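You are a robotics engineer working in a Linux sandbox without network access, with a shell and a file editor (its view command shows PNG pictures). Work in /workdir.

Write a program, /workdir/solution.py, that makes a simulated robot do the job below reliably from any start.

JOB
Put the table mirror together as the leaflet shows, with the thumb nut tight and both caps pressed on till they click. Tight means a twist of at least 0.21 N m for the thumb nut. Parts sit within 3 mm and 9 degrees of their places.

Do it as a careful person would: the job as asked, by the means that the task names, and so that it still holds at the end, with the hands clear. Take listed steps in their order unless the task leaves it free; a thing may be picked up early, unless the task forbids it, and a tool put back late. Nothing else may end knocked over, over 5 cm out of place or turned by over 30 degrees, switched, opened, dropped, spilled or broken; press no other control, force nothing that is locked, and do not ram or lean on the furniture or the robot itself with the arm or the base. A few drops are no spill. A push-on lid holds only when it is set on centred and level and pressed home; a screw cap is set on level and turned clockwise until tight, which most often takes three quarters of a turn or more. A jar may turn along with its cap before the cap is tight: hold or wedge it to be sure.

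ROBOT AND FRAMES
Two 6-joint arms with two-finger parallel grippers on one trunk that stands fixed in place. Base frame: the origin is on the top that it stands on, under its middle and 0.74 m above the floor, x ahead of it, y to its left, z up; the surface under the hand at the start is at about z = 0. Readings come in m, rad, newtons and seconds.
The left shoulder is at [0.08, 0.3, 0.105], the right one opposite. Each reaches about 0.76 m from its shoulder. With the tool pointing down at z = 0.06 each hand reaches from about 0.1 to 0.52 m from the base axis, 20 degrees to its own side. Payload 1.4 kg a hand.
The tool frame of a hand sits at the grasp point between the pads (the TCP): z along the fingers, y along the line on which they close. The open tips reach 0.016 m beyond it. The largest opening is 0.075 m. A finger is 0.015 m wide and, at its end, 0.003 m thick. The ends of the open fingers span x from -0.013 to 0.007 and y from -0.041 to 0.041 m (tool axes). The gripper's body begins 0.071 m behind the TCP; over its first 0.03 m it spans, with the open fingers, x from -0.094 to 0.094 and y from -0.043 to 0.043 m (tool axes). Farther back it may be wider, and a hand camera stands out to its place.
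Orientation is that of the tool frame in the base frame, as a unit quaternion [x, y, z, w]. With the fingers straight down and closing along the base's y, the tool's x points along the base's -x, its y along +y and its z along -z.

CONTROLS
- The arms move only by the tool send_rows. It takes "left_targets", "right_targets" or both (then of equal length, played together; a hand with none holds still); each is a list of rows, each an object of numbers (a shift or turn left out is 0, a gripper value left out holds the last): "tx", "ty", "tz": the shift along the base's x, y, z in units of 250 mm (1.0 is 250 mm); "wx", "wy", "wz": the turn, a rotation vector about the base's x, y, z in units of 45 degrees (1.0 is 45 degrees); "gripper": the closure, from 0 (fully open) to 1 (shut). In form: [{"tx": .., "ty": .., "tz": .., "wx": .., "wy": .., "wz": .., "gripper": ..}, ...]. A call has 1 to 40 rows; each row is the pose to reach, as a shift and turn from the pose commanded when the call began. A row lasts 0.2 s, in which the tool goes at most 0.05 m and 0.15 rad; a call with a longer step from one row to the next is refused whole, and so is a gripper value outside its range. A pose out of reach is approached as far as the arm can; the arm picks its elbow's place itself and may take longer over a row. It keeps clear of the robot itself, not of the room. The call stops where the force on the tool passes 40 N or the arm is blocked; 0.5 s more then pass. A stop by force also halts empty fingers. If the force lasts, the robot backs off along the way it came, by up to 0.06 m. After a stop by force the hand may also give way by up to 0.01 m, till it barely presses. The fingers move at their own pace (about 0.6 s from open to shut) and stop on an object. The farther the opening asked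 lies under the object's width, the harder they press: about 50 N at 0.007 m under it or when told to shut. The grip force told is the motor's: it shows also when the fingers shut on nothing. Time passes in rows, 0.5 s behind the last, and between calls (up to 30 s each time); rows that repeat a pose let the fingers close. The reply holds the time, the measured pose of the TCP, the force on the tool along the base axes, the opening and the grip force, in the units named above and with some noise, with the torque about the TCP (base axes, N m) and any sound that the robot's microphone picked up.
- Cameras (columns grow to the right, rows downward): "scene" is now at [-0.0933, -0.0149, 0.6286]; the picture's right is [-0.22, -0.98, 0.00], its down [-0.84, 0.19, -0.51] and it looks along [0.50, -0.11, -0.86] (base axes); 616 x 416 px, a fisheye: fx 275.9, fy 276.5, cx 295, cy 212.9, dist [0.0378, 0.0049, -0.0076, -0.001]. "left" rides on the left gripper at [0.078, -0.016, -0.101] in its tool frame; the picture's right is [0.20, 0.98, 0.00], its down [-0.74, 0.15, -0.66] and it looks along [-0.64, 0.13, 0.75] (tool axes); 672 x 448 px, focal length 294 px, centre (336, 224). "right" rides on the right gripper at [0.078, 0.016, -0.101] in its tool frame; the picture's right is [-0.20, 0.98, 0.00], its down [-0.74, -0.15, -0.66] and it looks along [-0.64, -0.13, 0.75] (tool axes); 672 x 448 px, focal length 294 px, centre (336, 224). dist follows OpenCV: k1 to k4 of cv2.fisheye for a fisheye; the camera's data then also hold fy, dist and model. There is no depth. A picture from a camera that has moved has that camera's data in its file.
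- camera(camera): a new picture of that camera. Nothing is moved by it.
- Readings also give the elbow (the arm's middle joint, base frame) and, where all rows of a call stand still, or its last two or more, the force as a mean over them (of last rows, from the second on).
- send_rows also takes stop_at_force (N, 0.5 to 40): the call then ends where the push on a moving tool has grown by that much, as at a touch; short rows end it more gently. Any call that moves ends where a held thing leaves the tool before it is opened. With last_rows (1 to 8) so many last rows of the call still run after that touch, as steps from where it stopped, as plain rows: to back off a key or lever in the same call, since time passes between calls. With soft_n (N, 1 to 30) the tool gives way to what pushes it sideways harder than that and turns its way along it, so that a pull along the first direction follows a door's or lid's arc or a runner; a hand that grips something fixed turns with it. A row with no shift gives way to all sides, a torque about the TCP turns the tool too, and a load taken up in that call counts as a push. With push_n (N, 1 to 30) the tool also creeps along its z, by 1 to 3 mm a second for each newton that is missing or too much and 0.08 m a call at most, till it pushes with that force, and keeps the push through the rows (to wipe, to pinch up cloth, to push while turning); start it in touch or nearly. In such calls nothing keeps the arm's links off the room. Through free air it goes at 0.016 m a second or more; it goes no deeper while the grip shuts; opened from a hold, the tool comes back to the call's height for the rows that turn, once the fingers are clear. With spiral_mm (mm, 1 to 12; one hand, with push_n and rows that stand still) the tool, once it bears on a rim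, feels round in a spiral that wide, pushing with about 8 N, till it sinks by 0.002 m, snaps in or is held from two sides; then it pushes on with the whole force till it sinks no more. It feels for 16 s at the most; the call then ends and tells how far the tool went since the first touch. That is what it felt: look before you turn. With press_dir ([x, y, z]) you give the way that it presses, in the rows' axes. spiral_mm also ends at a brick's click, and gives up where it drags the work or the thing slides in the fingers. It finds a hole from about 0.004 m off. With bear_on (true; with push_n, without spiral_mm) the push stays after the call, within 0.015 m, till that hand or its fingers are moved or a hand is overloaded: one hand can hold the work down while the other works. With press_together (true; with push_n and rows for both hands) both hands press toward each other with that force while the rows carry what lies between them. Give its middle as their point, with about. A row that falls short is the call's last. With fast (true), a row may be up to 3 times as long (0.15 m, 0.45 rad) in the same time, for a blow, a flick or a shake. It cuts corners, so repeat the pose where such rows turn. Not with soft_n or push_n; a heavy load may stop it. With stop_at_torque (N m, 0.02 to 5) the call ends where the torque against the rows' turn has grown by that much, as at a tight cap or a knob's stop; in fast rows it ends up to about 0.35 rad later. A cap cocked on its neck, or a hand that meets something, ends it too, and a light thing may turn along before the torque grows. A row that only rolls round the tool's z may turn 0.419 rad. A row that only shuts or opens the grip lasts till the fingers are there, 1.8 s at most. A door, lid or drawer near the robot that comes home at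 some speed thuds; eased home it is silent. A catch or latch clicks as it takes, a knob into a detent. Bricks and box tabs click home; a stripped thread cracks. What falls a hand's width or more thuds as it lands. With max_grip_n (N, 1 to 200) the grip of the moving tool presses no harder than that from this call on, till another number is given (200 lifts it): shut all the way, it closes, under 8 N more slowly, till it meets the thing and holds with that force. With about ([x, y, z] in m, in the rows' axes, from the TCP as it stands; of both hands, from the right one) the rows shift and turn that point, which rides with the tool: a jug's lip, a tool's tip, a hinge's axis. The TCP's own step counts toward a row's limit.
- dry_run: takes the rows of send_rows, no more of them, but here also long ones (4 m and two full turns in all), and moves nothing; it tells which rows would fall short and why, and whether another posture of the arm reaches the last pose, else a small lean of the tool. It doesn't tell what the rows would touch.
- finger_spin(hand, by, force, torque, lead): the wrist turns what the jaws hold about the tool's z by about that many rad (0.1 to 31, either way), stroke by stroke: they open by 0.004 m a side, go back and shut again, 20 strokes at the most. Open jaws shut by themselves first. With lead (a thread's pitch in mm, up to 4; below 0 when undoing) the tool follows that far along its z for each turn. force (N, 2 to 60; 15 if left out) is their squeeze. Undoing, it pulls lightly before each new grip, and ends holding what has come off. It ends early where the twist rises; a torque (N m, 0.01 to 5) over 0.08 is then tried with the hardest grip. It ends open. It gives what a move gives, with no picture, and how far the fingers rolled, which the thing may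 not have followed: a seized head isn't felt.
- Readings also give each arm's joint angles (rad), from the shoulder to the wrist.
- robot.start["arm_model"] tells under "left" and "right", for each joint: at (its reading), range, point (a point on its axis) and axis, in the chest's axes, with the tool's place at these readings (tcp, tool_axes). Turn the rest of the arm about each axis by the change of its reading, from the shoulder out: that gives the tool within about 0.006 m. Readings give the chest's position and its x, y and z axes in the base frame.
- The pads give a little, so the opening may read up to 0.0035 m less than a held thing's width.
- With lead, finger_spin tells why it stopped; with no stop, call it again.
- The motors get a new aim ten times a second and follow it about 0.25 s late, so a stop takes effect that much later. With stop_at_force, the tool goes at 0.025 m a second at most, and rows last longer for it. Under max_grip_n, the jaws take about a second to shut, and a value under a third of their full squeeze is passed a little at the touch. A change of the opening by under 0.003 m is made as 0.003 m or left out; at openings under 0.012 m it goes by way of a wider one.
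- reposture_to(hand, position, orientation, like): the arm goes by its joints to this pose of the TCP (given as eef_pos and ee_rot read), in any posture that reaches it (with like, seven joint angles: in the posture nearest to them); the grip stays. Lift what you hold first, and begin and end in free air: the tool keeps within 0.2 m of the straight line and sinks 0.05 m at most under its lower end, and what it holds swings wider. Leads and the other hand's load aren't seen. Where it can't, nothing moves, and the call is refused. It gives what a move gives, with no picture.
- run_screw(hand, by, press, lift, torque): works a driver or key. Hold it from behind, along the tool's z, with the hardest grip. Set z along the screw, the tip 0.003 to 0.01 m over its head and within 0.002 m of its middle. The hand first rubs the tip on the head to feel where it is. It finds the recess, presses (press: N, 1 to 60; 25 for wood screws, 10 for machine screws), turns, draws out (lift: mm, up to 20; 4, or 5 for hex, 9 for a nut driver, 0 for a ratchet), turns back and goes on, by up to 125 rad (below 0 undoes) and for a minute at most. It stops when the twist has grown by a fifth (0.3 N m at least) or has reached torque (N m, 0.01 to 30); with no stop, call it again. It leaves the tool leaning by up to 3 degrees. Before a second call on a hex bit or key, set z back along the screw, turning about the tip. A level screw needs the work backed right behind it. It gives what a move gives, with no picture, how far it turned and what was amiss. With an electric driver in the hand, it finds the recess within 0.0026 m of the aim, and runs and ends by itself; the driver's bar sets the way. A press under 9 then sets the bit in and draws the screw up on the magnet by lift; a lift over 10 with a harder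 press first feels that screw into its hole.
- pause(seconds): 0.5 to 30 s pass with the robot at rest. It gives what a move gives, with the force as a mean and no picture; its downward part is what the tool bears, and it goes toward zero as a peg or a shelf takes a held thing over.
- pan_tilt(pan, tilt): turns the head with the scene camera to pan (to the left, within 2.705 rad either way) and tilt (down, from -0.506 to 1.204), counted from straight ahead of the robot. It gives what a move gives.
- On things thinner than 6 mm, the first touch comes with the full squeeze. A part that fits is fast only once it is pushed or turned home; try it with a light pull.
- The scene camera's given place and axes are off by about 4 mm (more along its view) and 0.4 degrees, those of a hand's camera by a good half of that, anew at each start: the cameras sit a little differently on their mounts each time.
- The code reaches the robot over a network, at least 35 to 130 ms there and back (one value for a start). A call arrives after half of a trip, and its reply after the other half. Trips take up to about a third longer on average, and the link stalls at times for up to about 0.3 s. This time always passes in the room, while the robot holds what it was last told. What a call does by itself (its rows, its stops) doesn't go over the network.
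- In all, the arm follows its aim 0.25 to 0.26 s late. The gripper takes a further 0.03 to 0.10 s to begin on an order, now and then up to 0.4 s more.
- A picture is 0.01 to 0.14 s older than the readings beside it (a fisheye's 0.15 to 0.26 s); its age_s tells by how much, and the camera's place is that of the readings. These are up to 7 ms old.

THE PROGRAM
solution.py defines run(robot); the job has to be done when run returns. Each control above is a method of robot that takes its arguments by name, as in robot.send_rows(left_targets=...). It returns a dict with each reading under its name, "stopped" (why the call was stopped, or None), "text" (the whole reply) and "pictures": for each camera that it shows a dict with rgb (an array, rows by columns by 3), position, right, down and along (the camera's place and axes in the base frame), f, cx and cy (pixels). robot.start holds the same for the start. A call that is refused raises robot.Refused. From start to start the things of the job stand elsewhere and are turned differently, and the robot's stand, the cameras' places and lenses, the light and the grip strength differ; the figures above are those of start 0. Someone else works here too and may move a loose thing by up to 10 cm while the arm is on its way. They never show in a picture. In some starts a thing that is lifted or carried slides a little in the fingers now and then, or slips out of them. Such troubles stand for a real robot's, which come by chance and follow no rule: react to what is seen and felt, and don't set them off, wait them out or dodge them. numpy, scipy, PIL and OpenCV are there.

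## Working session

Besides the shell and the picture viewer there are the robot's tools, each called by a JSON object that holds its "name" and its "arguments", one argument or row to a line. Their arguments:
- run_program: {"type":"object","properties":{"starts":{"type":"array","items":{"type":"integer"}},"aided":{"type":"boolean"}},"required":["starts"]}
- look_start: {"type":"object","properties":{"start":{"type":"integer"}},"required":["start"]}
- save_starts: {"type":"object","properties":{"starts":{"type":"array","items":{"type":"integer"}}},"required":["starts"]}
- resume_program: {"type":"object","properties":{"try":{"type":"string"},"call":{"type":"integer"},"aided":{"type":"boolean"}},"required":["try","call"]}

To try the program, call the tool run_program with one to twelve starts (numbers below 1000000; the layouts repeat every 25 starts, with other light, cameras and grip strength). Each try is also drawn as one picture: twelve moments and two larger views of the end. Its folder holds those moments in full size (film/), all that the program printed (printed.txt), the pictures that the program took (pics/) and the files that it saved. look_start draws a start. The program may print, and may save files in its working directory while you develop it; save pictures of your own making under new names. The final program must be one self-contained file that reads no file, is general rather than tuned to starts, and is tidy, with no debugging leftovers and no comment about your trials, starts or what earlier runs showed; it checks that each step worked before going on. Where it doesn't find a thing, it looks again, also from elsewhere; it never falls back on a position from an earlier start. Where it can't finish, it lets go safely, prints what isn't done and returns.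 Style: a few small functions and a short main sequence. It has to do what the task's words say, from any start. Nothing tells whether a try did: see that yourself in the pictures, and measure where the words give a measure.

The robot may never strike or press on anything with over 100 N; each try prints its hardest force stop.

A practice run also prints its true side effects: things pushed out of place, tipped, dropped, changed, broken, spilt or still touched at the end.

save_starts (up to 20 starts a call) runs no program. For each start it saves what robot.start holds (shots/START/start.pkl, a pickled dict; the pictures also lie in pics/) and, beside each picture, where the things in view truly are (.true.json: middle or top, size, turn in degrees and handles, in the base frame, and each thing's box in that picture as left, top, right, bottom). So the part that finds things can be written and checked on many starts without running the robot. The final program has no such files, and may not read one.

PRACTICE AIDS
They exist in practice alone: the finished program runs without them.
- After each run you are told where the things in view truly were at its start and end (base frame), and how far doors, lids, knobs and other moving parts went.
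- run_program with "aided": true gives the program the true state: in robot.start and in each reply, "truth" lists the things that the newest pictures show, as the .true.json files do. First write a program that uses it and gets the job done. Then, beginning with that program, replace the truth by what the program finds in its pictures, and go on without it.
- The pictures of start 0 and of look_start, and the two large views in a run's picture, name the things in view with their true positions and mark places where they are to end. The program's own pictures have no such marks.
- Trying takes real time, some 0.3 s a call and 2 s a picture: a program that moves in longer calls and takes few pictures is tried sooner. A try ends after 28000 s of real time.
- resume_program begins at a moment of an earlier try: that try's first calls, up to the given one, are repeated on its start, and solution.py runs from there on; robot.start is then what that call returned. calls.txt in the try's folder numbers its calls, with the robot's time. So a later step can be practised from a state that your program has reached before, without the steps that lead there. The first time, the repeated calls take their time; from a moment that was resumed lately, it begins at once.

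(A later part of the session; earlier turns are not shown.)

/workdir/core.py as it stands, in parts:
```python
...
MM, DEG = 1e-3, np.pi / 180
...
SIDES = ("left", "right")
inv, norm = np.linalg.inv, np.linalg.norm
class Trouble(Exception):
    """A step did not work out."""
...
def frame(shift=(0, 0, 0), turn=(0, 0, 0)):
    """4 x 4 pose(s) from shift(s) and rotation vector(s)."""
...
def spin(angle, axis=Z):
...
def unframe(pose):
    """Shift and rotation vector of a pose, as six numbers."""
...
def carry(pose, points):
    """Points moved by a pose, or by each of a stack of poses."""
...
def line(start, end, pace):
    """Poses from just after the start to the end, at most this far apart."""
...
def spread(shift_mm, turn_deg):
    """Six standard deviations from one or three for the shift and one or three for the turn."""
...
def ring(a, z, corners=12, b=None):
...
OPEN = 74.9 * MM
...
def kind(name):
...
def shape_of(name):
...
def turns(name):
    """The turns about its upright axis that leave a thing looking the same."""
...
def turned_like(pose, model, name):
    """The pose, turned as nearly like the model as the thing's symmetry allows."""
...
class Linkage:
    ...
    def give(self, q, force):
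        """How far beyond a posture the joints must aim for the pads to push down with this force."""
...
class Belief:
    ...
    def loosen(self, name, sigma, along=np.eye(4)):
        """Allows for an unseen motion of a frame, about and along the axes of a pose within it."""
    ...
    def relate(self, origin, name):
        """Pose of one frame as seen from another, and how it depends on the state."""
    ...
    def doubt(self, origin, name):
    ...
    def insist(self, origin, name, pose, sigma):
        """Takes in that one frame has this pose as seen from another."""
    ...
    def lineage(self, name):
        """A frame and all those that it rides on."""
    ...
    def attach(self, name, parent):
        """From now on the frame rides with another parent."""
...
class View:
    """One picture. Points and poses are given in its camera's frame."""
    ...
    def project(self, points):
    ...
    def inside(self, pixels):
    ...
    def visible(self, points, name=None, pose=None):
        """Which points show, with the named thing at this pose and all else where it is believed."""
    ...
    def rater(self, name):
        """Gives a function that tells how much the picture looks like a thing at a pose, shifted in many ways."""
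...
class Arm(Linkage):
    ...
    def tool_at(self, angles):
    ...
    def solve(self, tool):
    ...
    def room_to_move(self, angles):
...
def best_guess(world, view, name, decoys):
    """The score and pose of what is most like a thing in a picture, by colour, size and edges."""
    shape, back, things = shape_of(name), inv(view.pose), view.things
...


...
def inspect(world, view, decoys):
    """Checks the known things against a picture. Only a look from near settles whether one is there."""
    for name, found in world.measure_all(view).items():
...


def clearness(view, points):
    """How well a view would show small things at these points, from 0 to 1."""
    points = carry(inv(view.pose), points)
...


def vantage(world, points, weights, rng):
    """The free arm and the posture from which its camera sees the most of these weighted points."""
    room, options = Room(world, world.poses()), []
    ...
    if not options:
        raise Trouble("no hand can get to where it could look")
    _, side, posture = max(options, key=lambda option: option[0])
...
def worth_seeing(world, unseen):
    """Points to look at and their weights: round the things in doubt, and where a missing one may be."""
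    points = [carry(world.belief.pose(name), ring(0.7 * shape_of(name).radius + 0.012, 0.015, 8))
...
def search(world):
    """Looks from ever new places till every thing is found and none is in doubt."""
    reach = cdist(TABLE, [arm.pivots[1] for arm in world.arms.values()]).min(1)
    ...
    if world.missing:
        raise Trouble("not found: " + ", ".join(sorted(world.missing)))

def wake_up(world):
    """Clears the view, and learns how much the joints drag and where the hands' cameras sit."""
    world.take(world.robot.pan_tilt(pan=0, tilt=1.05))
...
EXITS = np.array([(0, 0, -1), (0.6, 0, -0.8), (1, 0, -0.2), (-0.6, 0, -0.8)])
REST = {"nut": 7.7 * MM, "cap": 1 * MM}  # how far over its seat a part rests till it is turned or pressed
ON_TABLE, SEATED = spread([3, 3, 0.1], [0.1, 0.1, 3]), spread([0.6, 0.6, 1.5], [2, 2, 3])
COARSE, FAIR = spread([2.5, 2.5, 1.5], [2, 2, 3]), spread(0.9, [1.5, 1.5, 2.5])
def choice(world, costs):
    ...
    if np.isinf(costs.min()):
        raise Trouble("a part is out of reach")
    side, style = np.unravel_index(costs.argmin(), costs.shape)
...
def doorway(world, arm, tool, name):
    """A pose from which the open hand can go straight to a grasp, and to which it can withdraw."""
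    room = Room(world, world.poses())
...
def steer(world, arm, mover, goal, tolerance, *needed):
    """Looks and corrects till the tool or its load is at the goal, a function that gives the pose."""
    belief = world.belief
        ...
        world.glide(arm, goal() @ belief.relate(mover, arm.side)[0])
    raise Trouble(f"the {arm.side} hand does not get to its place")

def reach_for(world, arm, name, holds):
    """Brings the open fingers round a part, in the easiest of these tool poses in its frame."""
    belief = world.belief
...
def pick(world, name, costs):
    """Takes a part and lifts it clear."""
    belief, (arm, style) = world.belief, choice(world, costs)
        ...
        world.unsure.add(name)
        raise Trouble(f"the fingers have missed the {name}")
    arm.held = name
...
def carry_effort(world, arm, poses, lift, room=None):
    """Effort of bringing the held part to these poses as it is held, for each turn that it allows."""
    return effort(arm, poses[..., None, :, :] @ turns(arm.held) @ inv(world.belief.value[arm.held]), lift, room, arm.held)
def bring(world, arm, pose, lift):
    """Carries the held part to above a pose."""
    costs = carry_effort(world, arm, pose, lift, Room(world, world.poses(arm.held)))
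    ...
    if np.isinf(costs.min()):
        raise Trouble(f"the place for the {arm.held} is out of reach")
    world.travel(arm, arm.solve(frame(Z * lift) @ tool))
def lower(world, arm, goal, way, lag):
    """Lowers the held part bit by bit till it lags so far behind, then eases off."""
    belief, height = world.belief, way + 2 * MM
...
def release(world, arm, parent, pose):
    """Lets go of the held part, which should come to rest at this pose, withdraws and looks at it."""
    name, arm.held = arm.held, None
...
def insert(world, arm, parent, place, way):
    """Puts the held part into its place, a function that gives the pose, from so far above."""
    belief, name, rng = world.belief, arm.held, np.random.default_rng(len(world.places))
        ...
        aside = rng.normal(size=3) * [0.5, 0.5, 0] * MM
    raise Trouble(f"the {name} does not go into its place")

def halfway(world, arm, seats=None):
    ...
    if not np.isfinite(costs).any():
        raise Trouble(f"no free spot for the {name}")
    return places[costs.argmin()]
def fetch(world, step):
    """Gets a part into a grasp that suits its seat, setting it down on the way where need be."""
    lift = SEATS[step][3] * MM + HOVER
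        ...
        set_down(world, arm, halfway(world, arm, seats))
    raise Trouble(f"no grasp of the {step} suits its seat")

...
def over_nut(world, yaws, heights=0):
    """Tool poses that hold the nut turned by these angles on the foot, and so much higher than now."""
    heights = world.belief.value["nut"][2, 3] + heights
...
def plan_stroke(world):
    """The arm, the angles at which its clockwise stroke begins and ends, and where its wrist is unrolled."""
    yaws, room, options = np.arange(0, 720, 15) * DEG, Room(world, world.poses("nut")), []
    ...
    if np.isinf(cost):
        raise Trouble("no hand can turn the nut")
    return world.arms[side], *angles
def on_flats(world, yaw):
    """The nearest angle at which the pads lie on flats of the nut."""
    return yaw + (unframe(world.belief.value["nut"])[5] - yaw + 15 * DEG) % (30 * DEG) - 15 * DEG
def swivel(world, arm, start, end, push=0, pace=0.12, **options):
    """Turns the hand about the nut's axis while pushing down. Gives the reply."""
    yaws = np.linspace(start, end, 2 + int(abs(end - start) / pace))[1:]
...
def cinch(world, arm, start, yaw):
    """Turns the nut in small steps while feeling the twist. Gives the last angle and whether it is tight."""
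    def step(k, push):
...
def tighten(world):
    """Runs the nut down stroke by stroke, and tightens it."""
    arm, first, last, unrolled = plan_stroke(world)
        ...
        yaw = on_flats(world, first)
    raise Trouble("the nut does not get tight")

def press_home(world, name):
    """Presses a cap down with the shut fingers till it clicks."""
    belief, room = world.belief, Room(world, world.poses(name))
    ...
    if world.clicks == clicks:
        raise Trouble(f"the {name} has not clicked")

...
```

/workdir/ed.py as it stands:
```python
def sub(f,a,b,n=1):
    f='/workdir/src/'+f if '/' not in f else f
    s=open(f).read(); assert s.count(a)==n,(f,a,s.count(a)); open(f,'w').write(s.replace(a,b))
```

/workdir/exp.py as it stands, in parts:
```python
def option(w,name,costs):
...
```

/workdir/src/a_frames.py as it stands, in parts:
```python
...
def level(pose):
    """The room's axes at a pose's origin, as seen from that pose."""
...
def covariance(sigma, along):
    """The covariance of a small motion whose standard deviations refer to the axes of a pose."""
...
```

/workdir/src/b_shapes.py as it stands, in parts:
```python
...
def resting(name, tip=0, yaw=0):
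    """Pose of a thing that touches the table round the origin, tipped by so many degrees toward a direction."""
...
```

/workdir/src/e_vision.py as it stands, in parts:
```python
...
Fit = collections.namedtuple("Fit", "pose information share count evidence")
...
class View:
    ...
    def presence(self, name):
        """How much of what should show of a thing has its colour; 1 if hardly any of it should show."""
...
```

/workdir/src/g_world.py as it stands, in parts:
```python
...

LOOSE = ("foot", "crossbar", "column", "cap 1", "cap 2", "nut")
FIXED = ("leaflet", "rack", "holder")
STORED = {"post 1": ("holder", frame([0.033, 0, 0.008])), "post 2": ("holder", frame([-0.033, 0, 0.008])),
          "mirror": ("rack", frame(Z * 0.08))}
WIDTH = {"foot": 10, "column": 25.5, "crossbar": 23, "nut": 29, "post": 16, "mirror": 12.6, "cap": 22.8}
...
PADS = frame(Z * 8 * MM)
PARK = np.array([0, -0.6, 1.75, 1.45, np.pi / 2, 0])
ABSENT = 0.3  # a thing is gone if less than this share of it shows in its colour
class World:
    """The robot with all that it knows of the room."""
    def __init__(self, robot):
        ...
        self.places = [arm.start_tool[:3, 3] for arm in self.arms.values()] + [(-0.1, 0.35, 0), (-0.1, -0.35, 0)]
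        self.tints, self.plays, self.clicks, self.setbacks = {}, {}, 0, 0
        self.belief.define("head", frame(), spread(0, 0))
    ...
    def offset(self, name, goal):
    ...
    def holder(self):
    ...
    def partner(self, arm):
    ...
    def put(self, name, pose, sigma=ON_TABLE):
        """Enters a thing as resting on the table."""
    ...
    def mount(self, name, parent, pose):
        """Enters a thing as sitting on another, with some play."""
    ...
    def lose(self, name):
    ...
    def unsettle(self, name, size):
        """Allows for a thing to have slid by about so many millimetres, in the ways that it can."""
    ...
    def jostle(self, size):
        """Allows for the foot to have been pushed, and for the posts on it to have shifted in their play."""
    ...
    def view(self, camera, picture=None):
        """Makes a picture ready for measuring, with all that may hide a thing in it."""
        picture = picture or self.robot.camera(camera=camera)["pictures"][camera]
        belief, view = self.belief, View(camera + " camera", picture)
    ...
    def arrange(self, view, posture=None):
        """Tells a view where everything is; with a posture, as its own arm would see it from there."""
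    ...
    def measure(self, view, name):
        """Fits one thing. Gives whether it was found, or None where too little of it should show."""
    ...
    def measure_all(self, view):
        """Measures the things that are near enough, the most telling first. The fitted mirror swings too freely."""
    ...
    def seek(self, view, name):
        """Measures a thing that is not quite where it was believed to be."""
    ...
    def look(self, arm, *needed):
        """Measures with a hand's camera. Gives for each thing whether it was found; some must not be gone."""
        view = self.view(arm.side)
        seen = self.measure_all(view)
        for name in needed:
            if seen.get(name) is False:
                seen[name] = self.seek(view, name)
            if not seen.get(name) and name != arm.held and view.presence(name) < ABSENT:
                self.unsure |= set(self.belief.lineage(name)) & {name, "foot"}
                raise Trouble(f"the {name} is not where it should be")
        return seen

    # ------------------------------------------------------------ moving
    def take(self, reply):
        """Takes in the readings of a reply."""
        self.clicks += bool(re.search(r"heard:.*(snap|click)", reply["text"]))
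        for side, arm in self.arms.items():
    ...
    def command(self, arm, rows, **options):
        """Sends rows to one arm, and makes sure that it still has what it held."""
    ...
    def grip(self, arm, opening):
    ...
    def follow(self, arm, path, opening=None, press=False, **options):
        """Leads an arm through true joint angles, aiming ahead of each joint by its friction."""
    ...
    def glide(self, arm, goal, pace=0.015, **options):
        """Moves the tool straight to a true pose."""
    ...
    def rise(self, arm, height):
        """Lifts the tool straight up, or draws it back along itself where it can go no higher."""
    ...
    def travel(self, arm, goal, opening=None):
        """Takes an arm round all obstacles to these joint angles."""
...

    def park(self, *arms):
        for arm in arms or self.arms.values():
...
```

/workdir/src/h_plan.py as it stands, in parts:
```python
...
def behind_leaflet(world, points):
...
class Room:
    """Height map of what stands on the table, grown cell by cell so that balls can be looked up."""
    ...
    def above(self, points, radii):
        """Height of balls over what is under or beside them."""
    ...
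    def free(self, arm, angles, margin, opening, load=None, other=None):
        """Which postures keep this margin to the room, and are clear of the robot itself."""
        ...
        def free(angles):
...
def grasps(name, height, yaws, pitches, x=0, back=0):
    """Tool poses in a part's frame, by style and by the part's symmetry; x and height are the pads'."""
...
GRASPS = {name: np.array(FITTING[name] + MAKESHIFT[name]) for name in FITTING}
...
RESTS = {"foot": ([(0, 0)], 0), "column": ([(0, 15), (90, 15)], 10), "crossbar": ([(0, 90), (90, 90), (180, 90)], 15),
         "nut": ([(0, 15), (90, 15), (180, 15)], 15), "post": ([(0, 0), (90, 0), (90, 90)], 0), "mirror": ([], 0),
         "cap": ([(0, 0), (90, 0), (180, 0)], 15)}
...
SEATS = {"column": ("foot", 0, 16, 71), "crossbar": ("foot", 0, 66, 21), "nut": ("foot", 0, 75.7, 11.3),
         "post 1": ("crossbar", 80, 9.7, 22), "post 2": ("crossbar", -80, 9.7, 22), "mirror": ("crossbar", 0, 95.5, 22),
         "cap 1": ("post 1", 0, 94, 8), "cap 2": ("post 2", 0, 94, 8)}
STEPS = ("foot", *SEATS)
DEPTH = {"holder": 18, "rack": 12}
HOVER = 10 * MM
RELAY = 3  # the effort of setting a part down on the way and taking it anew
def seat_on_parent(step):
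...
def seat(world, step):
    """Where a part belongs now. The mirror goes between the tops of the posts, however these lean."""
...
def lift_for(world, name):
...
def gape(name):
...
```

```bash
cd /workdir && cat > src/i_search.py <<'E'
# ---------------------------------------------------------------- searching

# In the order of the search: the least score at which a thing counts as seen on the table.
SCORES = {"leaflet": 0.45, "foot": 0.7, "rack": 0.6, "holder": 0.7, "crossbar": 0.7, "mirror": 0.7, "post 1": 0.8,
          "post 2": 0.8, "column": 0.85, "cap 1": 0.68, "cap 2": 0.68, "nut": 0.8}
TABLE = np.mgrid[0:0.8:0.02, -0.56:0.57:0.02, 0.01:1].reshape(3, -1).T
NEAR = 0.36


def rests(world, name):
    """The ways in which a thing may lie on the table. Only one that has been handled can have fallen over."""
    return [resting(name, *way) for way in RESTS[kind(name)][0]] if name in world.handled else [frame()]


def extent(name, pose):
    return norm(shape_of(name).hull @ pose[:2, :3].T, axis=1).max()


def rate_places(world, view, name, rest, riders):
    """Rated places all over the table at which the picture looks like a thing with what rides on it."""
    shape, back = shape_of(name), inv(view.pose)
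    step = max(4 * MM, 0.8 * shape.grain)
    grid = np.mgrid[-0.1:0.82:step, -0.6:0.6:step, 0:1].reshape(3, -1).T
    seen = carry(back, grid)
    grid = grid[view.inside(view.project(seen)) & (seen[:, 2] > 0.03) & ~behind_leaflet(world, grid)
                & (norm(seen, axis=1) < 2.2 * view.pose[2, 3])]
    arc, found = 2 * np.pi / (shape.symmetry if abs(rest[2, 2]) > 0.9 else 2), []
    arc = 2 * np.pi if name == "leaflet" else arc
    rate, others = view.rater(name), [(view.rater(other), pose) for other, pose in riders.items()]
    for turn in spin(np.arange(0, arc, 1.5 * step / extent(name, rest) if arc > 0.6 else arc)):
        places = grid[grid @ turn[:3, 1] > 0.2] if name == "leaflet" else grid
        shifts = places @ back[:3, :3].T
        ratings = rate(back @ turn @ rest, shifts)
        live = np.flatnonzero(ratings > 0.1)
        if others:
            ratings[live] += np.mean([other(back @ turn @ pose, shifts[live]) for other, pose in others], 0)
            ratings /= 2
        found += [(ratings[k], frame(places[k]) @ turn, rest) for k in live[np.argsort(-ratings[live])[:60]]]
    return found


def try_pose(view, name, pose, riders):
    """Fits a thing that is thought to rest on the table near a pose."""
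    things, seen, grain = view.things, inv(view.pose) @ pose, shape_of(name).grain
    sigma = grain * np.array([1, 1, 0.01, 0.1, 0.1, min(1 / extent(name, pose), 40)])
    view.things = {**things, **{other: seen @ place for other, place in riders.items()}}
    fit = view.fit(name, seen, covariance(sigma, level(pose)), seen)
    view.things = things
    return fit or Fit(seen, None, 0.4, 0, -np.inf)


def best_guess(world, view, name, decoys):
    """The score and pose of what is most like a thing in a picture, by colour, size and edges."""
    riders = {other: world.belief.relate(name, other)[0] for other in SEATS if name in world.belief.lineage(other)[1:]}
    ways, guesses = rests(world, name), []
    found = [place for rest in ways for place in rate_places(world, view, name, rest, riders)]
    while found and len(guesses) < 5:
        rating, place, rest = max(found, key=lambda option: option[0])
        found = [option for option in found if norm((option[1] - place)[:3, 3]) > 3 * shape_of(name).grain]
        fit = try_pose(view, name, place @ rest, riders)
        guesses.append(((rating + fit.share / 2) * 0.7 ** failures(decoys, name, place), fit, rest))
    if not guesses:
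        return 0, None
    score, fit, rest = max(guesses, key=lambda guess: guess[0])
    if len(ways) > 1:
        places = view.pose @ fit.pose @ inv(rest) @ spin(np.arange(4) * np.pi / 2)
        fit = max((try_pose(view, name, place @ way, riders) for place in places for way in ways), key=lambda f: f.evidence)
    return score, view.pose @ fit.pose


def failures(decoys, name, pose):
    """How often such a thing was thought to be at this place and was not."""
    return sum(other == kind(name) and norm((place - pose)[:2, 3]) < 0.03 for other, place in decoys)


def dropped_in(world, view, name, decoys):
    """Enters a lost part as sitting in its stand or on its seat, if the picture does not speak against that."""
    homes = [STORED[name]] if name in STORED else []
    if name in SEATS and world.done.issuperset(STEPS[:STEPS.index(name)]):
        parent = SEATS[name][0]
        homes.append((parent, inv(world.belief.pose(parent)) @ frame(Z * REST.get(kind(name), 0)) @ seat(world, name)))
    for parent, pose in homes:
        if parent in view.things and not failures(decoys, name, world.belief.pose(parent) @ pose):
            view.things[name] = view.things[parent] @ pose
            if view.presence(name) > 0.5:
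                world.mount(name, parent, pose)
                return True
            del view.things[name]
    return False


def discover(world, view, name, decoys):
    """Enters a missing thing if the picture shows it. It stays in doubt till it has been seen from near."""
    belief = world.belief
    if not (name in world.handled and dropped_in(world, view, name, decoys)):
        score, pose = best_guess(world, view, name, decoys)
        if score < SCORES[name]:
            return
        pose = turned_like(pose, belief.pose(name), name) if pose[2, 2] > 0.9 else pose
        world.put(name, pose, spread([30, 30, 0.1], [0.1, 0.1, 15]))
        belief.insist(view.camera, name, inv(view.pose) @ pose,
                      spread([4, 4, 99], [99, 99, min(0.25 / extent(name, pose), 15)]), level(pose))
        world.places.append(pose[:3, 3])
    world.missing.remove(name)
    world.arrange(view)
    if name != "leaflet" and not (world.measure(view, name) and name in world.handled and is_near(view, name)):
        world.unsure.add(name)


def is_near(view, name):
    return norm(view.things[name][:3, 3]) < NEAR


def inspect(world, view, decoys):
    """Checks the known things against a picture. Only a look from near settles whether one is there."""
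    for name, found in world.measure_all(view).items():
        on_table = world.belief.parent[name] is None
        if name not in view.things or found is None:
            continue
        if name not in world.unsure or not is_near(view, name):
            if not found and on_table and name in LOOSE and view.presence(name) < 2 * ABSENT:
                world.unsure.add(name)
        elif on_table and len(rests(world, name)) > 1:
            world.lose(name)
        elif found or world.seek(view, name) or not on_table and name in world.done and view.presence(name) > ABSENT:
            world.unsure.remove(name)
        else:
            decoys.append((kind(name), world.belief.pose(name)))
            world.lose(name)
        world.arrange(view)
    for name in SCORES:
        if name in world.missing:
            discover(world, view, name, decoys)


def clearness(view, points):
    """How well a view would show small things at these points, from 0 to 1."""
    points = carry(inv(view.pose), points)
    shows = view.visible(points) & (abs(view.project(points) - view.centre) < 0.87 * view.centre).all(1)
    return shows * np.interp(norm(points, axis=1), [0.3, NEAR, 0.6], [1, 0.6, 0.1])


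def vantage(world, points, weights):
    """The free arm and the posture from which its camera sees the most of these weighted points."""
    room, rng, options = Room(world, world.poses()), world.rng, []
    lowest = 0.2 if world.missing & {"foot", *FIXED} else 0.14
    for side, arm in world.arms.items():
        aims = points[rng.choice(len(points), 2000, p=weights / weights.sum())] - arm.pivots[0]
        angles = rng.uniform([-0.4, -0.8, 0.4, -0.5, 1.1, -1.6], [0.4, 1, 2.4, 0.3, 2.04, 1.6], (2000, 6))
        angles[:, 0] += np.arctan2(aims[:, 1], aims[:, 0])
        angles[:, 3] += np.pi - angles[:, 1] - angles[:, 2]
        angles = angles[abs(arm.tool_at(angles)[:, 2, 3] - lowest - 0.05) < 0.05]
        view = View(side + " camera", world.robot.start["pictures"][side])
        for posture in angles[room.free(arm, angles, 0.03, OPEN, other=PARK)][:0 if arm.held else 80]:
            world.arrange(view, posture)
            options.append((clearness(view, points) ** 2 @ weights, side, posture))
    if not options:
        raise Trouble("no hand can get to where it could look")
    _, side, posture = max(options, key=lambda option: option[0])
    return world.arms[side], posture


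def worth_seeing(world, unseen):
    """Points to look at and their weights: round the things in doubt, and where a missing one may be."""
    points = []
    for name in sorted(world.unsure):
        pose = world.belief.pose(name)
        middle = carry(pose, shape_of(name).hull).mean(0)
        points.append(middle + ring(0.7 * extent(name, pose) + 0.012, 0.008, 8))
    weights = [np.full(8, 1 / 8)] * len(points)
    if world.missing:
        for name in world.missing & world.handled:
            unseen = unseen / (0.15 + norm(TABLE[:, :2] - world.belief.pose(name)[:2, 3], axis=1)) ** 2
        points, weights = points + [TABLE], weights + [2 * unseen / unseen.sum()]
    return np.vstack(points), np.concatenate(weights)


def search(world):
    """Looks from ever new places till every thing is found and none is in doubt."""
    reach = cdist(TABLE, [arm.pivots[1] for arm in world.arms.values()]).min(1)
    unseen, decoys, cameras = np.interp(reach, [0.5, 0.7], [1, 0.02]), [], ["scene"]
    if world.missing:
        world.park()
        cameras += SIDES
    for _ in range(12):
        for camera in cameras:
            view = world.view(camera)
            inspect(world, view, decoys)
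            unseen *= 1 - 0.9 * (view.visible(carry(inv(view.pose), TABLE)) if camera == "scene" else clearness(view, TABLE))
        if not world.missing and not world.unsure:
            return
        unseen *= (Room(world, world.poses()).above(TABLE, np.array(0.005)) > 0) + 0.02 * ~behind_leaflet(world, TABLE)
        arm, posture = vantage(world, *worth_seeing(world, unseen))
        world.approach(arm, posture, OPEN)
        cameras = [arm.side] + ["scene"] * bool(world.missing)
    world.unsure.clear()
    if world.missing:
        world.setbacks += 2
        raise Trouble("not found: " + ", ".join(sorted(world.missing)))


def wake_up(world):
    """Clears the view, and learns how much the joints drag and where the hands' cameras sit."""
    world.take(world.robot.pan_tilt(pan=0, tilt=1.05))
    for side, arm in world.arms.items():
        world.follow(arm, np.linspace(arm.solve(frame(Z * 0.025) @ world.belief.pose(side)), PARK, 8))
        for sign in (1, -1, 1, -1, 1, 0):
            world.follow(arm, [PARK + 0.025 * sign])
        view = world.view(side)
        view.things = {}
        world.measure(view, "hand " + side)


E
cat > src/j_skills.py <<'E'
# ---------------------------------------------------------------- handling

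EXITS = np.array([(0, 0, -1), (0.6, 0, -0.8), (1, 0, -0.2), (-0.6, 0, -0.8)])
SUNK = {"crossbar": 4, "nut": 9}  # a part is in once it is less than so many millimetres over its seat; else 5
COARSE, FAIR = spread([2.5, 2.5, 2], [2, 2, 3]), spread([1.6, 1.2, 1.2], [1.5, 1.5, 2.5])


def choice(world, costs):
    """The arm and the style of grasp with the least effort; after a setback, perhaps another."""
    if np.isinf(costs.min()):
        raise Trouble("a part is out of reach")
    costs = costs + world.rng.uniform(0, 0.3 * max(world.setbacks - 1, 0), costs.shape)
    side, style = np.unravel_index(costs.argmin(), costs.shape)
    return world.arms[SIDES[side]], style


def clear_way(room, arm, start, end, name):
    """Whether the hand, open for a part, can go straight from one pose to another."""
    return room.free(arm, arm.solve(line(start, end, 0.008)), MM, gape(name)).all()


def doorway(world, arm, tool, name):
    """A pose from which the open hand can go straight to a grasp, and to which it can withdraw."""
    room = Room(world, world.poses())
    for margin, depth in itertools.product((0.012, 0.006, 0.002), (0.04, 0.055, 0.07, 0.085, 0.1)):
        for door in tool @ frame(np.r_[EXITS, [-tool[2, :3]]] * depth):
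            if room.free(arm, arm.solve(door[None]), margin, [0, gape(name), OPEN]) and clear_way(room, arm, tool, door, name):
                return door
    return tool @ frame(-Z * 0.03)


def raised(arm, tool, lift):
    """The pose so far above another, with as much to spare as the arm's reach allows."""
    poses = frame(np.outer(lift + np.array([0, 5, 10, 15]) * MM, Z)) @ tool
    return poses[(arm.room_to_move(arm.solve(poses[1:])) > 0.05).sum()]


def steer(world, arm, mover, goal, tolerance, *needed):
    """Looks and corrects till the tool or its load is at the goal, a function that gives the pose."""
    for looks in range(4):
        if arm.held:
            world.unsettle(arm.held, 1)
        world.look(arm, *needed)
        seen = world.belief.pose(mover)
        for attempt in range(6):
            if (abs(world.offset(mover, goal())) < tolerance * (1 + 0.2 * attempt)).all():
                if norm(world.offset(mover, seen)[:3]) < (3 + looks) * MM:
                    return
                break
            world.glide(arm, goal() @ world.belief.relate(mover, arm.side)[0])
    raise Trouble(f"the {arm.side} hand does not get to its place")


def reach_for(world, arm, name, holds):
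    """Brings the open fingers round a part, in the easiest of these tool poses in its frame."""
    belief = world.belief
    for attempt in range(3):
        costs = effort(arm, belief.pose(name) @ holds, lift_for(world, name), Room(world, world.poses(name)), name)
        if not attempt or np.isfinite(costs.min()):
            hold = holds[costs.argmin()]
        tool = belief.pose(name) @ hold
        if attempt and clear_way(Room(world, world.poses()), arm, belief.pose(arm.side), tool, name):
            break
        world.approach(arm, arm.solve(doorway(world, arm, tool, name)), gape(name))
        world.look(arm, name)
    world.glide(arm, frame(Z * MM) @ belief.pose(name) @ hold)
    steer(world, arm, arm.side, lambda: belief.pose(name) @ hold, FAIR, name)
    return hold


def squaring(name, hold):
    """How a part swings between the closing pads till its flats lie on them."""
    flats = GRASPS[kind(name)][..., :3, 1].reshape(-1, 3)
    flats = flats[abs(flats[:, 2]) < 1e-9] @ hold[:3, :3]
    return PADS @ frame(turn=np.cross(flats[flats[:, 1].argmax()], Y)) @ inv(PADS)


def pick(world, name, costs):
    """Takes a part and lifts it clear."""
    belief, (arm, style) = world.belief, choice(world, costs)
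    hold, lift = reach_for(world, arm, name, GRASPS[kind(name)][style]), lift_for(world, name)
    world.handled.add(name)
    world.grip(arm, 0)
    if not -4 < arm.opening / MM - WIDTH[kind(name)] < 5:
        world.unsure.add(name)
        world.grip(arm, gape(name))
        raise Trouble(f"the fingers have missed the {name}")
    arm.held, swing = name, squaring(name, hold)
    belief.attach(name, arm.side)
    belief.value[name], hold = swing @ belief.value[name], hold @ inv(swing)
    belief.loosen(name, spread([0.7, 2, 0.7], [3, 1, 3]), hold)
    belief.insist(name, arm.side, hold, spread([9, 0.2, 9], [0.5, 9, 0.5]))
    world.glide(arm, raised(arm, belief.pose(arm.side), lift), pace=0.008)
    world.unsettle(name, 2)
    world.look(arm, name)
    return arm


def carry_effort(world, arm, poses, lift, room=None):
    """Effort of bringing the held part to these poses as it is held, for each turn that it allows."""
    return effort(arm, poses[..., None, :, :] @ turns(arm.held) @ inv(world.belief.value[arm.held]), lift, room, arm.held)


def bring(world, arm, pose, lift):
    """Carries the held part to above a pose."""
    costs = carry_effort(world, arm, pose, lift, Room(world, world.poses(arm.held)))
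    costs = np.minimum(costs, carry_effort(world, arm, pose, lift) + 9)
    if np.isinf(costs.min()):
        raise Trouble(f"the place for the {arm.held} is out of reach")
    tool = pose @ turns(arm.held)[costs.argmin()] @ inv(world.belief.value[arm.held])
    world.approach(arm, arm.solve(raised(arm, tool, lift)))


def lower(world, arm, goal, way, lag):
    """Lowers the held part bit by bit till it lags so far behind, then eases off."""
    belief, height = world.belief, way + 2 * MM
    tool = goal @ inv(belief.value[arm.held])
    while height > -2.5 * MM and belief.pose(arm.held)[2, 3] - goal[2, 3] < height + lag:
        height = max(height - (4 if height > way - 5 * MM else 10) * MM, -3 * MM)
        world.glide(arm, frame(Z * height) @ tool, pace=0.004, press=True)
    world.glide(arm, belief.pose(arm.side))


def release(world, arm, parent, pose):
    """Lets go of the held part, which should come to rest at this pose, withdraws and looks at it."""
    name, arm.held = arm.held, None
    if parent:
        world.mount(name, parent, inv(world.belief.pose(parent)) @ pose)
    else:
        world.put(name, pose)
    world.grip(arm, gape(name))
    world.glide(arm, doorway(world, arm, world.belief.pose(arm.side), name))
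    world.look(arm, name)


def set_down(world, arm, spot, rest):
    """Lets go of the held part at one pose on the table, from which it should settle into the other."""
    name = arm.held

    def goal():
        return turned_like(spot, world.belief.pose(name), name)

    bring(world, arm, spot, HOVER)
    steer(world, arm, name, lambda: frame(Z * 8 * MM) @ goal(), COARSE, name)
    lower(world, arm, goal(), 6 * MM, 3 * MM)
    release(world, arm, None, rest)


def insert(world, arm, parent, place, way):
    """Puts the held part into its place, a function that gives the pose, from so far above."""
    name, bases = arm.held, world.belief.lineage(parent)
    fine = spread([0.7, 0.7, 1.6], [1, 1, 0.7 * MM / shape_of(name).radius / DEG])

    def goal():
        return turned_like(place(), world.belief.pose(name), name)

    def sunk():
        error = world.offset(name, goal())
        return norm(error[:2]) < 5 * MM and error[2] < SUNK.get(kind(name), 5) * MM

    bring(world, arm, place(), way + HOVER)
    for _ in range(3):
        world.jostle(0.5)
        steer(world, arm, name, lambda: frame(Z * (way + 3 * MM)) @ goal(), fine, bases[-1], parent, name)
        lower(world, arm, goal(), way, 5 * MM)
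        if not sunk():
            world.command(arm, [{}] * 3, push_n=5, spiral_mm=4, press_dir=[0, 0, -1])
            world.jostle(3)
            world.unsettle(name, 3)
            world.look(arm, bases[-1], name)
        if sunk():
            world.jostle(1)
            return release(world, arm, parent, frame(Z * REST.get(kind(name), 0)) @ place())
        world.rise(arm, way + 5 * MM - world.offset(name, goal())[2])
    raise Trouble(f"the {name} does not go into its place")


def halfway(world, arm, seats=None):
    """Where to let go of the held part and how it then rests, to be taken on to where these efforts apply."""
    name, room, options = arm.held, Room(world, world.poses(arm.held)), [(np.inf,)]
    ways, spare = RESTS[kind(name)]

    def total(places, loose, rest, room=None):
        onward = efforts(world, name, places @ rest, HOVER, room)
        onward = 0 if seats is None else np.minimum(least(onward + seats), least(onward) + 3 * RELAY)
        return carry_effort(world, arm, places @ loose, HOVER, room).min(-1) + onward

    for (tip, yaw), tilt in itertools.product(ways, sorted({0, spare, -spare}, key=abs)):
        loose, rest = resting(name, tip + tilt, yaw), resting(name, tip, yaw)
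        places = spots(world, name, room, np.arange(0, 360 if tip or tilt else 360 / shape_of(name).symmetry, 30), rest)
        places = world.rng.permutation(places[np.isfinite(carry_effort(world, arm, places @ loose, HOVER)).any(-1)])[:600]
        if len(places) and min(option[0] for option in options) > 3 * RELAY:
            places = places[np.argsort(total(places, loose, rest))[:80]]
            costs = total(places, loose, rest, room) + tip / 90 + abs(tilt) / 15
            options.append((costs.min(), places[costs.argmin()] @ loose, places[costs.argmin()] @ rest))
    cost, *poses = min(options, key=lambda option: option[0])
    if np.isinf(cost):
        raise Trouble(f"no free spot for the {name}")
    return poses


def fetch(world, step):
    """Gets a part into a grasp that suits its seat, setting it down on the way where need be."""
    lift, lean = SEATS[step][3] * MM + HOVER, {"nut": 25, "mirror": 60, "post": 55}.get(kind(step), 48) * DEG
    for _ in range(5):
        room = Room(world, world.poses(step))
        seats = seat_efforts(world, step, seat(world, step), room)
        arm = world.holder() or pick(world, step, pick_efforts(world, step, world.poses()) + np.minimum(seats, 3 * RELAY))
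        if step == "mirror" or (-world.belief.value[step][2, 2] > np.cos(lean)
                                and np.isfinite(carry_effort(world, arm, seat(world, step), lift, room)).any()):
            return arm
        set_down(world, arm, *halfway(world, arm, seats))
    raise Trouble(f"no grasp of the {step} suits its seat")


# ---------------------------------------------------------------- fastening

TWIST = 0.34  # N m beyond the arm's own friction: safely tight, and well short of stripping the thread
PITCH = 1 * MM / (2 * np.pi)
FINGERTIPS = np.concatenate(grasps("cap", 18, (0, 30, 60), (0, 15, 25, 35, 45), back=6.5)) @ frame(-X * 5 * MM)


def over_nut(world, yaws, heights=0):
    """Tool poses that hold the nut turned by these angles on the foot, and so much higher than now."""
    heights = world.belief.value["nut"][2, 3] + heights
    return world.belief.pose("foot") @ frame(np.multiply.outer(heights, Z), np.multiply.outer(yaws, Z)) @ GRASPS["nut"][0, 0]


def plan_stroke(world):
    """The arm, the angles at which its clockwise stroke begins and ends, and where its wrist is unrolled."""
    yaws, room, options = np.arange(0, 720, 15) * DEG, Room(world, world.poses("nut")), []
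    for side, arm in world.arms.items():
        tools = over_nut(world, yaws)
        costs, rolls = effort(arm, tools, HOVER, room, "nut"), abs(arm.solve(tools)[:, 5])
        for first, count in itertools.product(range(24), (4, 6, 8, 10, 12)):
            span = slice(first, first + count + 1)
            options.append((costs[span].mean() + rolls[span].min() - 0.1 * count, side,
                            yaws[first + count], yaws[first], yaws[span][rolls[span].argmin()]))
    cost, side, *angles = min(options)
    if np.isinf(cost):
        raise Trouble("no hand can turn the nut")
    return world.arms[side], *angles


def on_flats(world, yaw):
    """The nearest angle at which the pads lie on flats of the nut."""
    return yaw + (unframe(world.belief.value["nut"])[5] - yaw + 15 * DEG) % (30 * DEG) - 15 * DEG


def swivel(world, arm, start, end, push=0, pace=0.12, **options):
    """Turns the hand about the nut's axis while pushing down. Gives the reply."""
    yaws = np.linspace(start, end, 2 + int(abs(end - start) / pace))[1:]
    path = arm.solve(over_nut(world, yaws, (yaws - start) * PITCH * (push > 0)))
    return world.follow(arm, [angles + arm.give(angles, push) for angles in path], press=push > 0, **options)


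def let_go_of_nut(world, arm, start):
    """Opens the fingers after a turn that began at this angle. Gives the angle at which it ended."""
    belief, near = world.belief, start - np.pi / 2
    yaw = near - world.offset(arm.side, over_nut(world, near))[5]
    height = max(belief.value["nut"][2, 3] + (yaw - start) * PITCH, seat_on_parent("nut")[2, 3])
    world.mount("nut", "foot", frame(Z * height, Z * yaw))
    swivel(world, arm, yaw, yaw, opening=gape("nut"))
    belief.loosen("foot", spread([1, 1, 0], [0, 0, 3]))
    world.unsettle("crossbar", 1)
    return yaw


def cinch(world, arm, start, yaw):
    """Turns the nut in small steps while feeling the twist. Gives the last angle and whether it is tight."""
    def step(k, push):
        return swivel(world, arm, yaw - 2 * DEG * (k - 1), yaw - 2 * DEG * k, push)[arm.side + "_moment"][2]

    swivel(world, arm, start, yaw + 10 * DEG)
    friction = np.mean([step(k, 0) for k in range(-4, 1)][1:])
    world.grip(arm, 0)
    for k in range(24):
        twist = step(k, min(6 + 0.6 * k, 14)) - friction
        if twist > TWIST or k > 7 and twist < 0.08:
            break
    return let_go_of_nut(world, arm, yaw), twist > TWIST


def tighten(world):
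    """Runs the nut down stroke by stroke, and tightens it."""
    def above_seat():
        return world.offset("nut", seat(world, "nut"))[2]

    arm, first, last, unrolled = plan_stroke(world)
    yaw = on_flats(world, first)
    reach_for(world, arm, "nut", inv(world.belief.pose("nut")) @ over_nut(world, np.array([yaw])))
    for stroke in range(int(10 * 2 * np.pi / (first - last))):
        world.grip(arm, 0)
        if abs(arm.opening / MM - WIDTH["nut"]) > 4:
            world.unsure.add("nut")
            world.grip(arm, gape("nut"))
            raise Trouble("the fingers have missed the nut")
        swivel(world, arm, yaw, yaw, 4)
        pace = 0.07 if above_seat() < 2.5 * MM else 0.12
        stopped = swivel(world, arm, yaw, yaw + last - first, 4, pace, stop_at_torque=0.2)["stopped"]
        yaw, tight = let_go_of_nut(world, arm, yaw), False
        if stopped or stroke % 3 == 0:
            world.look(arm, "foot", "nut")
        if stopped and above_seat() < 3 * MM:
            yaw, tight = cinch(world, arm, yaw, on_flats(world, unrolled + 10 * DEG))
        if tight:
            world.glide(arm, doorway(world, arm, world.belief.pose(arm.side), "nut"))
            return world.look(arm, "foot")
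        swivel(world, arm, yaw, on_flats(world, first))
        yaw = on_flats(world, first)
    raise Trouble("the nut does not get tight")


def press_home(world, name):
    """Presses a cap down with the shut fingers till it clicks."""
    belief, room = world.belief, Room(world, world.poses(name))
    costs = np.array([effort(arm, belief.pose(name) @ FINGERTIPS, 2 * HOVER, room, name) for arm in world.arms.values()])
    arm, k = choice(world, costs - [[0.3 * (norm(arm.angles() - PARK) > 0.1)] for arm in world.arms.values()])
    world.approach(arm, arm.solve(frame(Z * 2 * HOVER) @ belief.pose(name) @ FINGERTIPS[k]), 0)
    steer(world, arm, arm.side, lambda: frame(Z * 5 * MM) @ belief.pose(name) @ FINGERTIPS[k], FAIR, "foot", name)
    touch = belief.pose(name) @ FINGERTIPS[k]
    world.glide(arm, frame(-Z * 2 * MM) @ touch, pace=0.003, press=True)
    for force in range(7, 36, 4):
        if not world.clicked:
            world.follow(arm, [arm.solve(touch) + arm.give(arm.solve(touch), force)], press=True)
    world.follow(arm, [arm.solve(touch)])
    world.rise(arm, 2 * HOVER)
    world.jostle(1)
    if not world.clicked:
        world.unsure.add(name)
        raise Trouble(f"the {name} has not clicked")


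E
cat > src/k_main.py <<'E'
# ---------------------------------------------------------------- the job

def put_away(world):
    """Puts a held part back in its stand or on the table."""
    arm = world.holder()
    if arm and arm.held in STORED:
        stand, pose = STORED[arm.held]
        insert(world, arm, stand, lambda: world.belief.pose(stand) @ pose, DEPTH[stand] * MM)
    elif arm:
        set_down(world, arm, *halfway(world, arm))


def place_foot(world):
    """Stands the foot where all the work can be reached."""
    put_away(world)
    site, poses = choose_site(world), world.poses()
    if np.allclose(site[:2, 3], poses["foot"][:2, 3]):
        world.put("foot", site)
    else:
        costs = pick_efforts(world, "foot", poses) + pick_efforts(world, "foot", {**poses, "foot": site})
        set_down(world, pick(world, "foot", costs), site, site)


def fit_part(world, step):
    """Puts a part on its seat, and fastens it if it is the nut or a cap."""
    if world.holder() and world.holder().held != step:
        put_away(world)
    if world.belief.parent[step] != SEATS[step][0]:
        insert(world, fetch(world, step), SEATS[step][0], lambda: seat(world, step), SEATS[step][3] * MM)
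    if step == "nut":
        tighten(world)
    if kind(step) == "cap" and not world.clicked:
        press_home(world, step)


def assemble(world):
    """Does the leaflet's steps in turn, looking round before each and trying again after a setback."""
    for _ in range(40):
        left = [step for step in STEPS if step not in world.done]
        if not left or world.setbacks > 5:
            return
        try:
            search(world)
            step = next(step for step in STEPS if step not in world.done)
            place_foot(world) if step == "foot" else fit_part(world, step)
            world.done.add(step)
            world.setbacks, world.clicked = 0, False
            print(f"done: {step}")
        except (Trouble, world.robot.Refused) as trouble:
            world.setbacks += 1
            print(f"setback: {trouble}")


def run(robot):
    world = World(robot)
    for stage in (wake_up, assemble, put_away, World.park):
        try:
            stage(world)
        except (Trouble, robot.Refused) as trouble:
            print(f"setback: {trouble}")
    left = [step for step in STEPS if step not in world.done]
    print("not done: " + ", ".join(left) if left else "the mirror is assembled")
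E
python - <<'E'
from ed import sub
sub('g_world.py','self.tints, self.plays, self.clicks, self.setbacks = {}, {}, 0, 0','self.tints, self.plays, self.clicked, self.setbacks = {}, {}, False, 0')
sub('g_world.py','self.clicks += bool(','self.clicked |= bool(')
sub('g_world.py','''        """Measures with a hand's camera. Gives for each thing whether it was found; some must not be gone."""
        view = self.view(arm.side)
        seen = self.measure_all(view)
        for name in needed:
            if seen.get(name) is False:
                seen[name] = self.seek(view, name)
            if not seen.get(name) and name != arm.held and view.presence(name) < ABSENT:
                self.unsure |= set(self.belief.lineage(name)) & {name, "foot"}
                raise Trouble(f"the {name} is not where it should be")
        return seen
''','''        """Measures with a hand's camera, and makes sure that the needed things are still there."""
        view = self.view(arm.side)
        seen = self.measure_all(view)
        for name in dict.fromkeys(needed):
            found = seen.get(name) is False and self.seek(view, name) or seen.get(name)
            loose = found is False and name in (*LOOSE, *STORED) and self.belief.parent[name] is None
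            if not found and name != arm.held and view.presence(name) < (0.85 if loose else ABSENT):
                self.unsure |= set(self.belief.lineage(name)) & {name, "foot"}
                raise Trouble(f"the {name} is not where it should be")
''')
sub('g_world.py','''    def park(self, *arms):''','''    def approach(self, arm, goal, opening=None):
        """The same, with the other arm out of the way."""
        self.park(self.partner(arm))
        self.travel(arm, goal, opening)

    def park(self, *arms):''')
sub('h_plan.py','''HOVER = 10 * MM''','''REST = {"nut": 7.7 * MM, "cap": 1 * MM}  # how far over its seat a part rests till it is turned or pressed
HOVER = 10 * MM''')
sub('h_plan.py','''(90, 0), (90, 90)], 0), "mirror"''','''(90, 0), (90, 90)], 4), "mirror"''')
sub('i_search.py','''    arc, found = 2 * np.pi / (shape.symmetry if abs(rest[2, 2]) > 0.9 else 2), []
    arc = 2 * np.pi if name == "leaflet" else arc
''','''    arc, found = 2 * np.pi / (shape.symmetry if abs(rest[2, 2]) > 0.9 else 2), []
''')
E
python build.py && python -c "import core" && wc -l core.py; tail -c 100 src/g_world.py src/h_plan.py | cat -A | tail -12
```

```text
1899 core.py
==> src/g_world.py <==$
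.grip(arm, arm.opening + 0.02)$
                self.travel(arm, PARK, None if arm.held else OPEN)$
$
$
$
==> src/h_plan.py <==$
:$
        raise Trouble("no place on the table suits all steps")$
    return sites[min(ranked)[1]]$
$
$
```

```bash
cd /workdir && ls runs/024_start5/pics | head -8; ls runs/024_start5/pics | wc -l; ls runs/024_start5/pics | tail -3; du -sh runs/024_start5/pics; ls runs/024_start5/film; cat runs/024_start5/pics/$(ls runs/024_start5/pics | grep json | tail -1) | head -c 600; python - <<'E'
import json
L=json.load(open('/workdir/layouts.json'))
for t in L['5']: print(t)
E
```

```text
000_left.json
000_left.png
000_right.json
000_right.png
000_scene.json
000_scene.png
011_left.json
011_left.png
412
674_left.png
682_left.json
682_left.png
78M	runs/024_start5/pics
00_0s.png
01_50s.png
02_106s.png
03_167s.png
04_229s.png
05_350s.png
06_495s.png
07_674s.png
08_758s.png
09_893s.png
10_1000s.png
11_1169s.png
{"position": [0.0797, 0.1926, 0.2421], "right": [0.8459, 0.5073, -0.1649], "down": [0.1902, 0.0018, 0.9818], "along": [0.4983, -0.8618, -0.0949], "f": 293.7, "cx": 336.0, "cy": 224.0, "age_s": 0.046}{'name': 'mirror foot', 'centre': [0.315, 0.068, 0.044], 'size': [0.143, 0.11, 0.087], 'yaw': 157.0, 'tilt': 0, 'foot_top_z': [0.0, 0.087], 'box': [244, 146, 286, 191]}
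{'name': 'cream column', 'centre': [0.457, 0.033, 0.025], 'size': [0.026, 0.026, 0.05], 'yaw': 91.0, 'tilt': 0, 'foot_top_z': [0.0, 0.05], 'box': [273, 113, 283, 131]}
{'name': 'crossbar', 'centre': [0.21, 0.377, 0.016], 'size': [0.183, 0.023, 0.032], 'yaw': 160.0, 'tilt': 0, 'foot_top_z': [0.0, 0.032], 'box': [152, 172, 172, 208]}
{'name': 'forked post', 'centre': [0.391, 0.253, 0.059], 'size': [0.016, 0.016, 0.102], 'yaw': -90.0, 'tilt': 7, 'foot_top_z': [0.008, 0.111], 'box': [187, 123, 206, 147]}
{'name': 'forked post', 'centre': [0.396, 0.187, 0.059], 'size': [0.016, 0.016, 0.102], 'yaw': -90.0, 'tilt': 0, 'foot_top_z': [0.008, 0.11], 'box': [212, 118, 227, 145]}
{'name': 'round mirror', 'centre': [0.396, -0.24, 0.08], 'size': [0.174, 0.012, 0.135], 'yaw': -90.0, 'tilt': 0, 'foot_top_z': [0.013, 0.148], 'box': [346, 103, 410, 143]}
{'name': 'thumb nut', 'centre': [0.348, -0.072, 0.008], 'size': [0.03, 0.03, 0.015], 'yaw': 11.0, 'tilt': 0, 'foot_top_z': [0.0, 0.015], 'box': [311, 149, 322, 160]}
{'name': 'post cap', 'centre': [0.323, -0.126, 0.009], 'size': [0.023, 0.023, 0.018], 'yaw': -134.0, 'tilt': 0, 'foot_top_z': [0.0, 0.018], 'box': [331, 156, 343, 168]}
{'name': 'post cap', 'centre': [0.194, 0.116, 0.009], 'size': [0.023, 0.023, 0.018], 'yaw': -33.0, 'tilt': 0, 'foot_top_z': [0.0, 0.018], 'box': [239, 202, 251, 214]}
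{'name': 'leaflet', 'centre': [0.636, 0.029, 0.133], 'size': [0.42, 0.193, 0.265], 'yaw': -92.0, 'tilt': 0, 'foot_top_z': [0.0, 0.265], 'box': [192, 11, 358, 112]}
```

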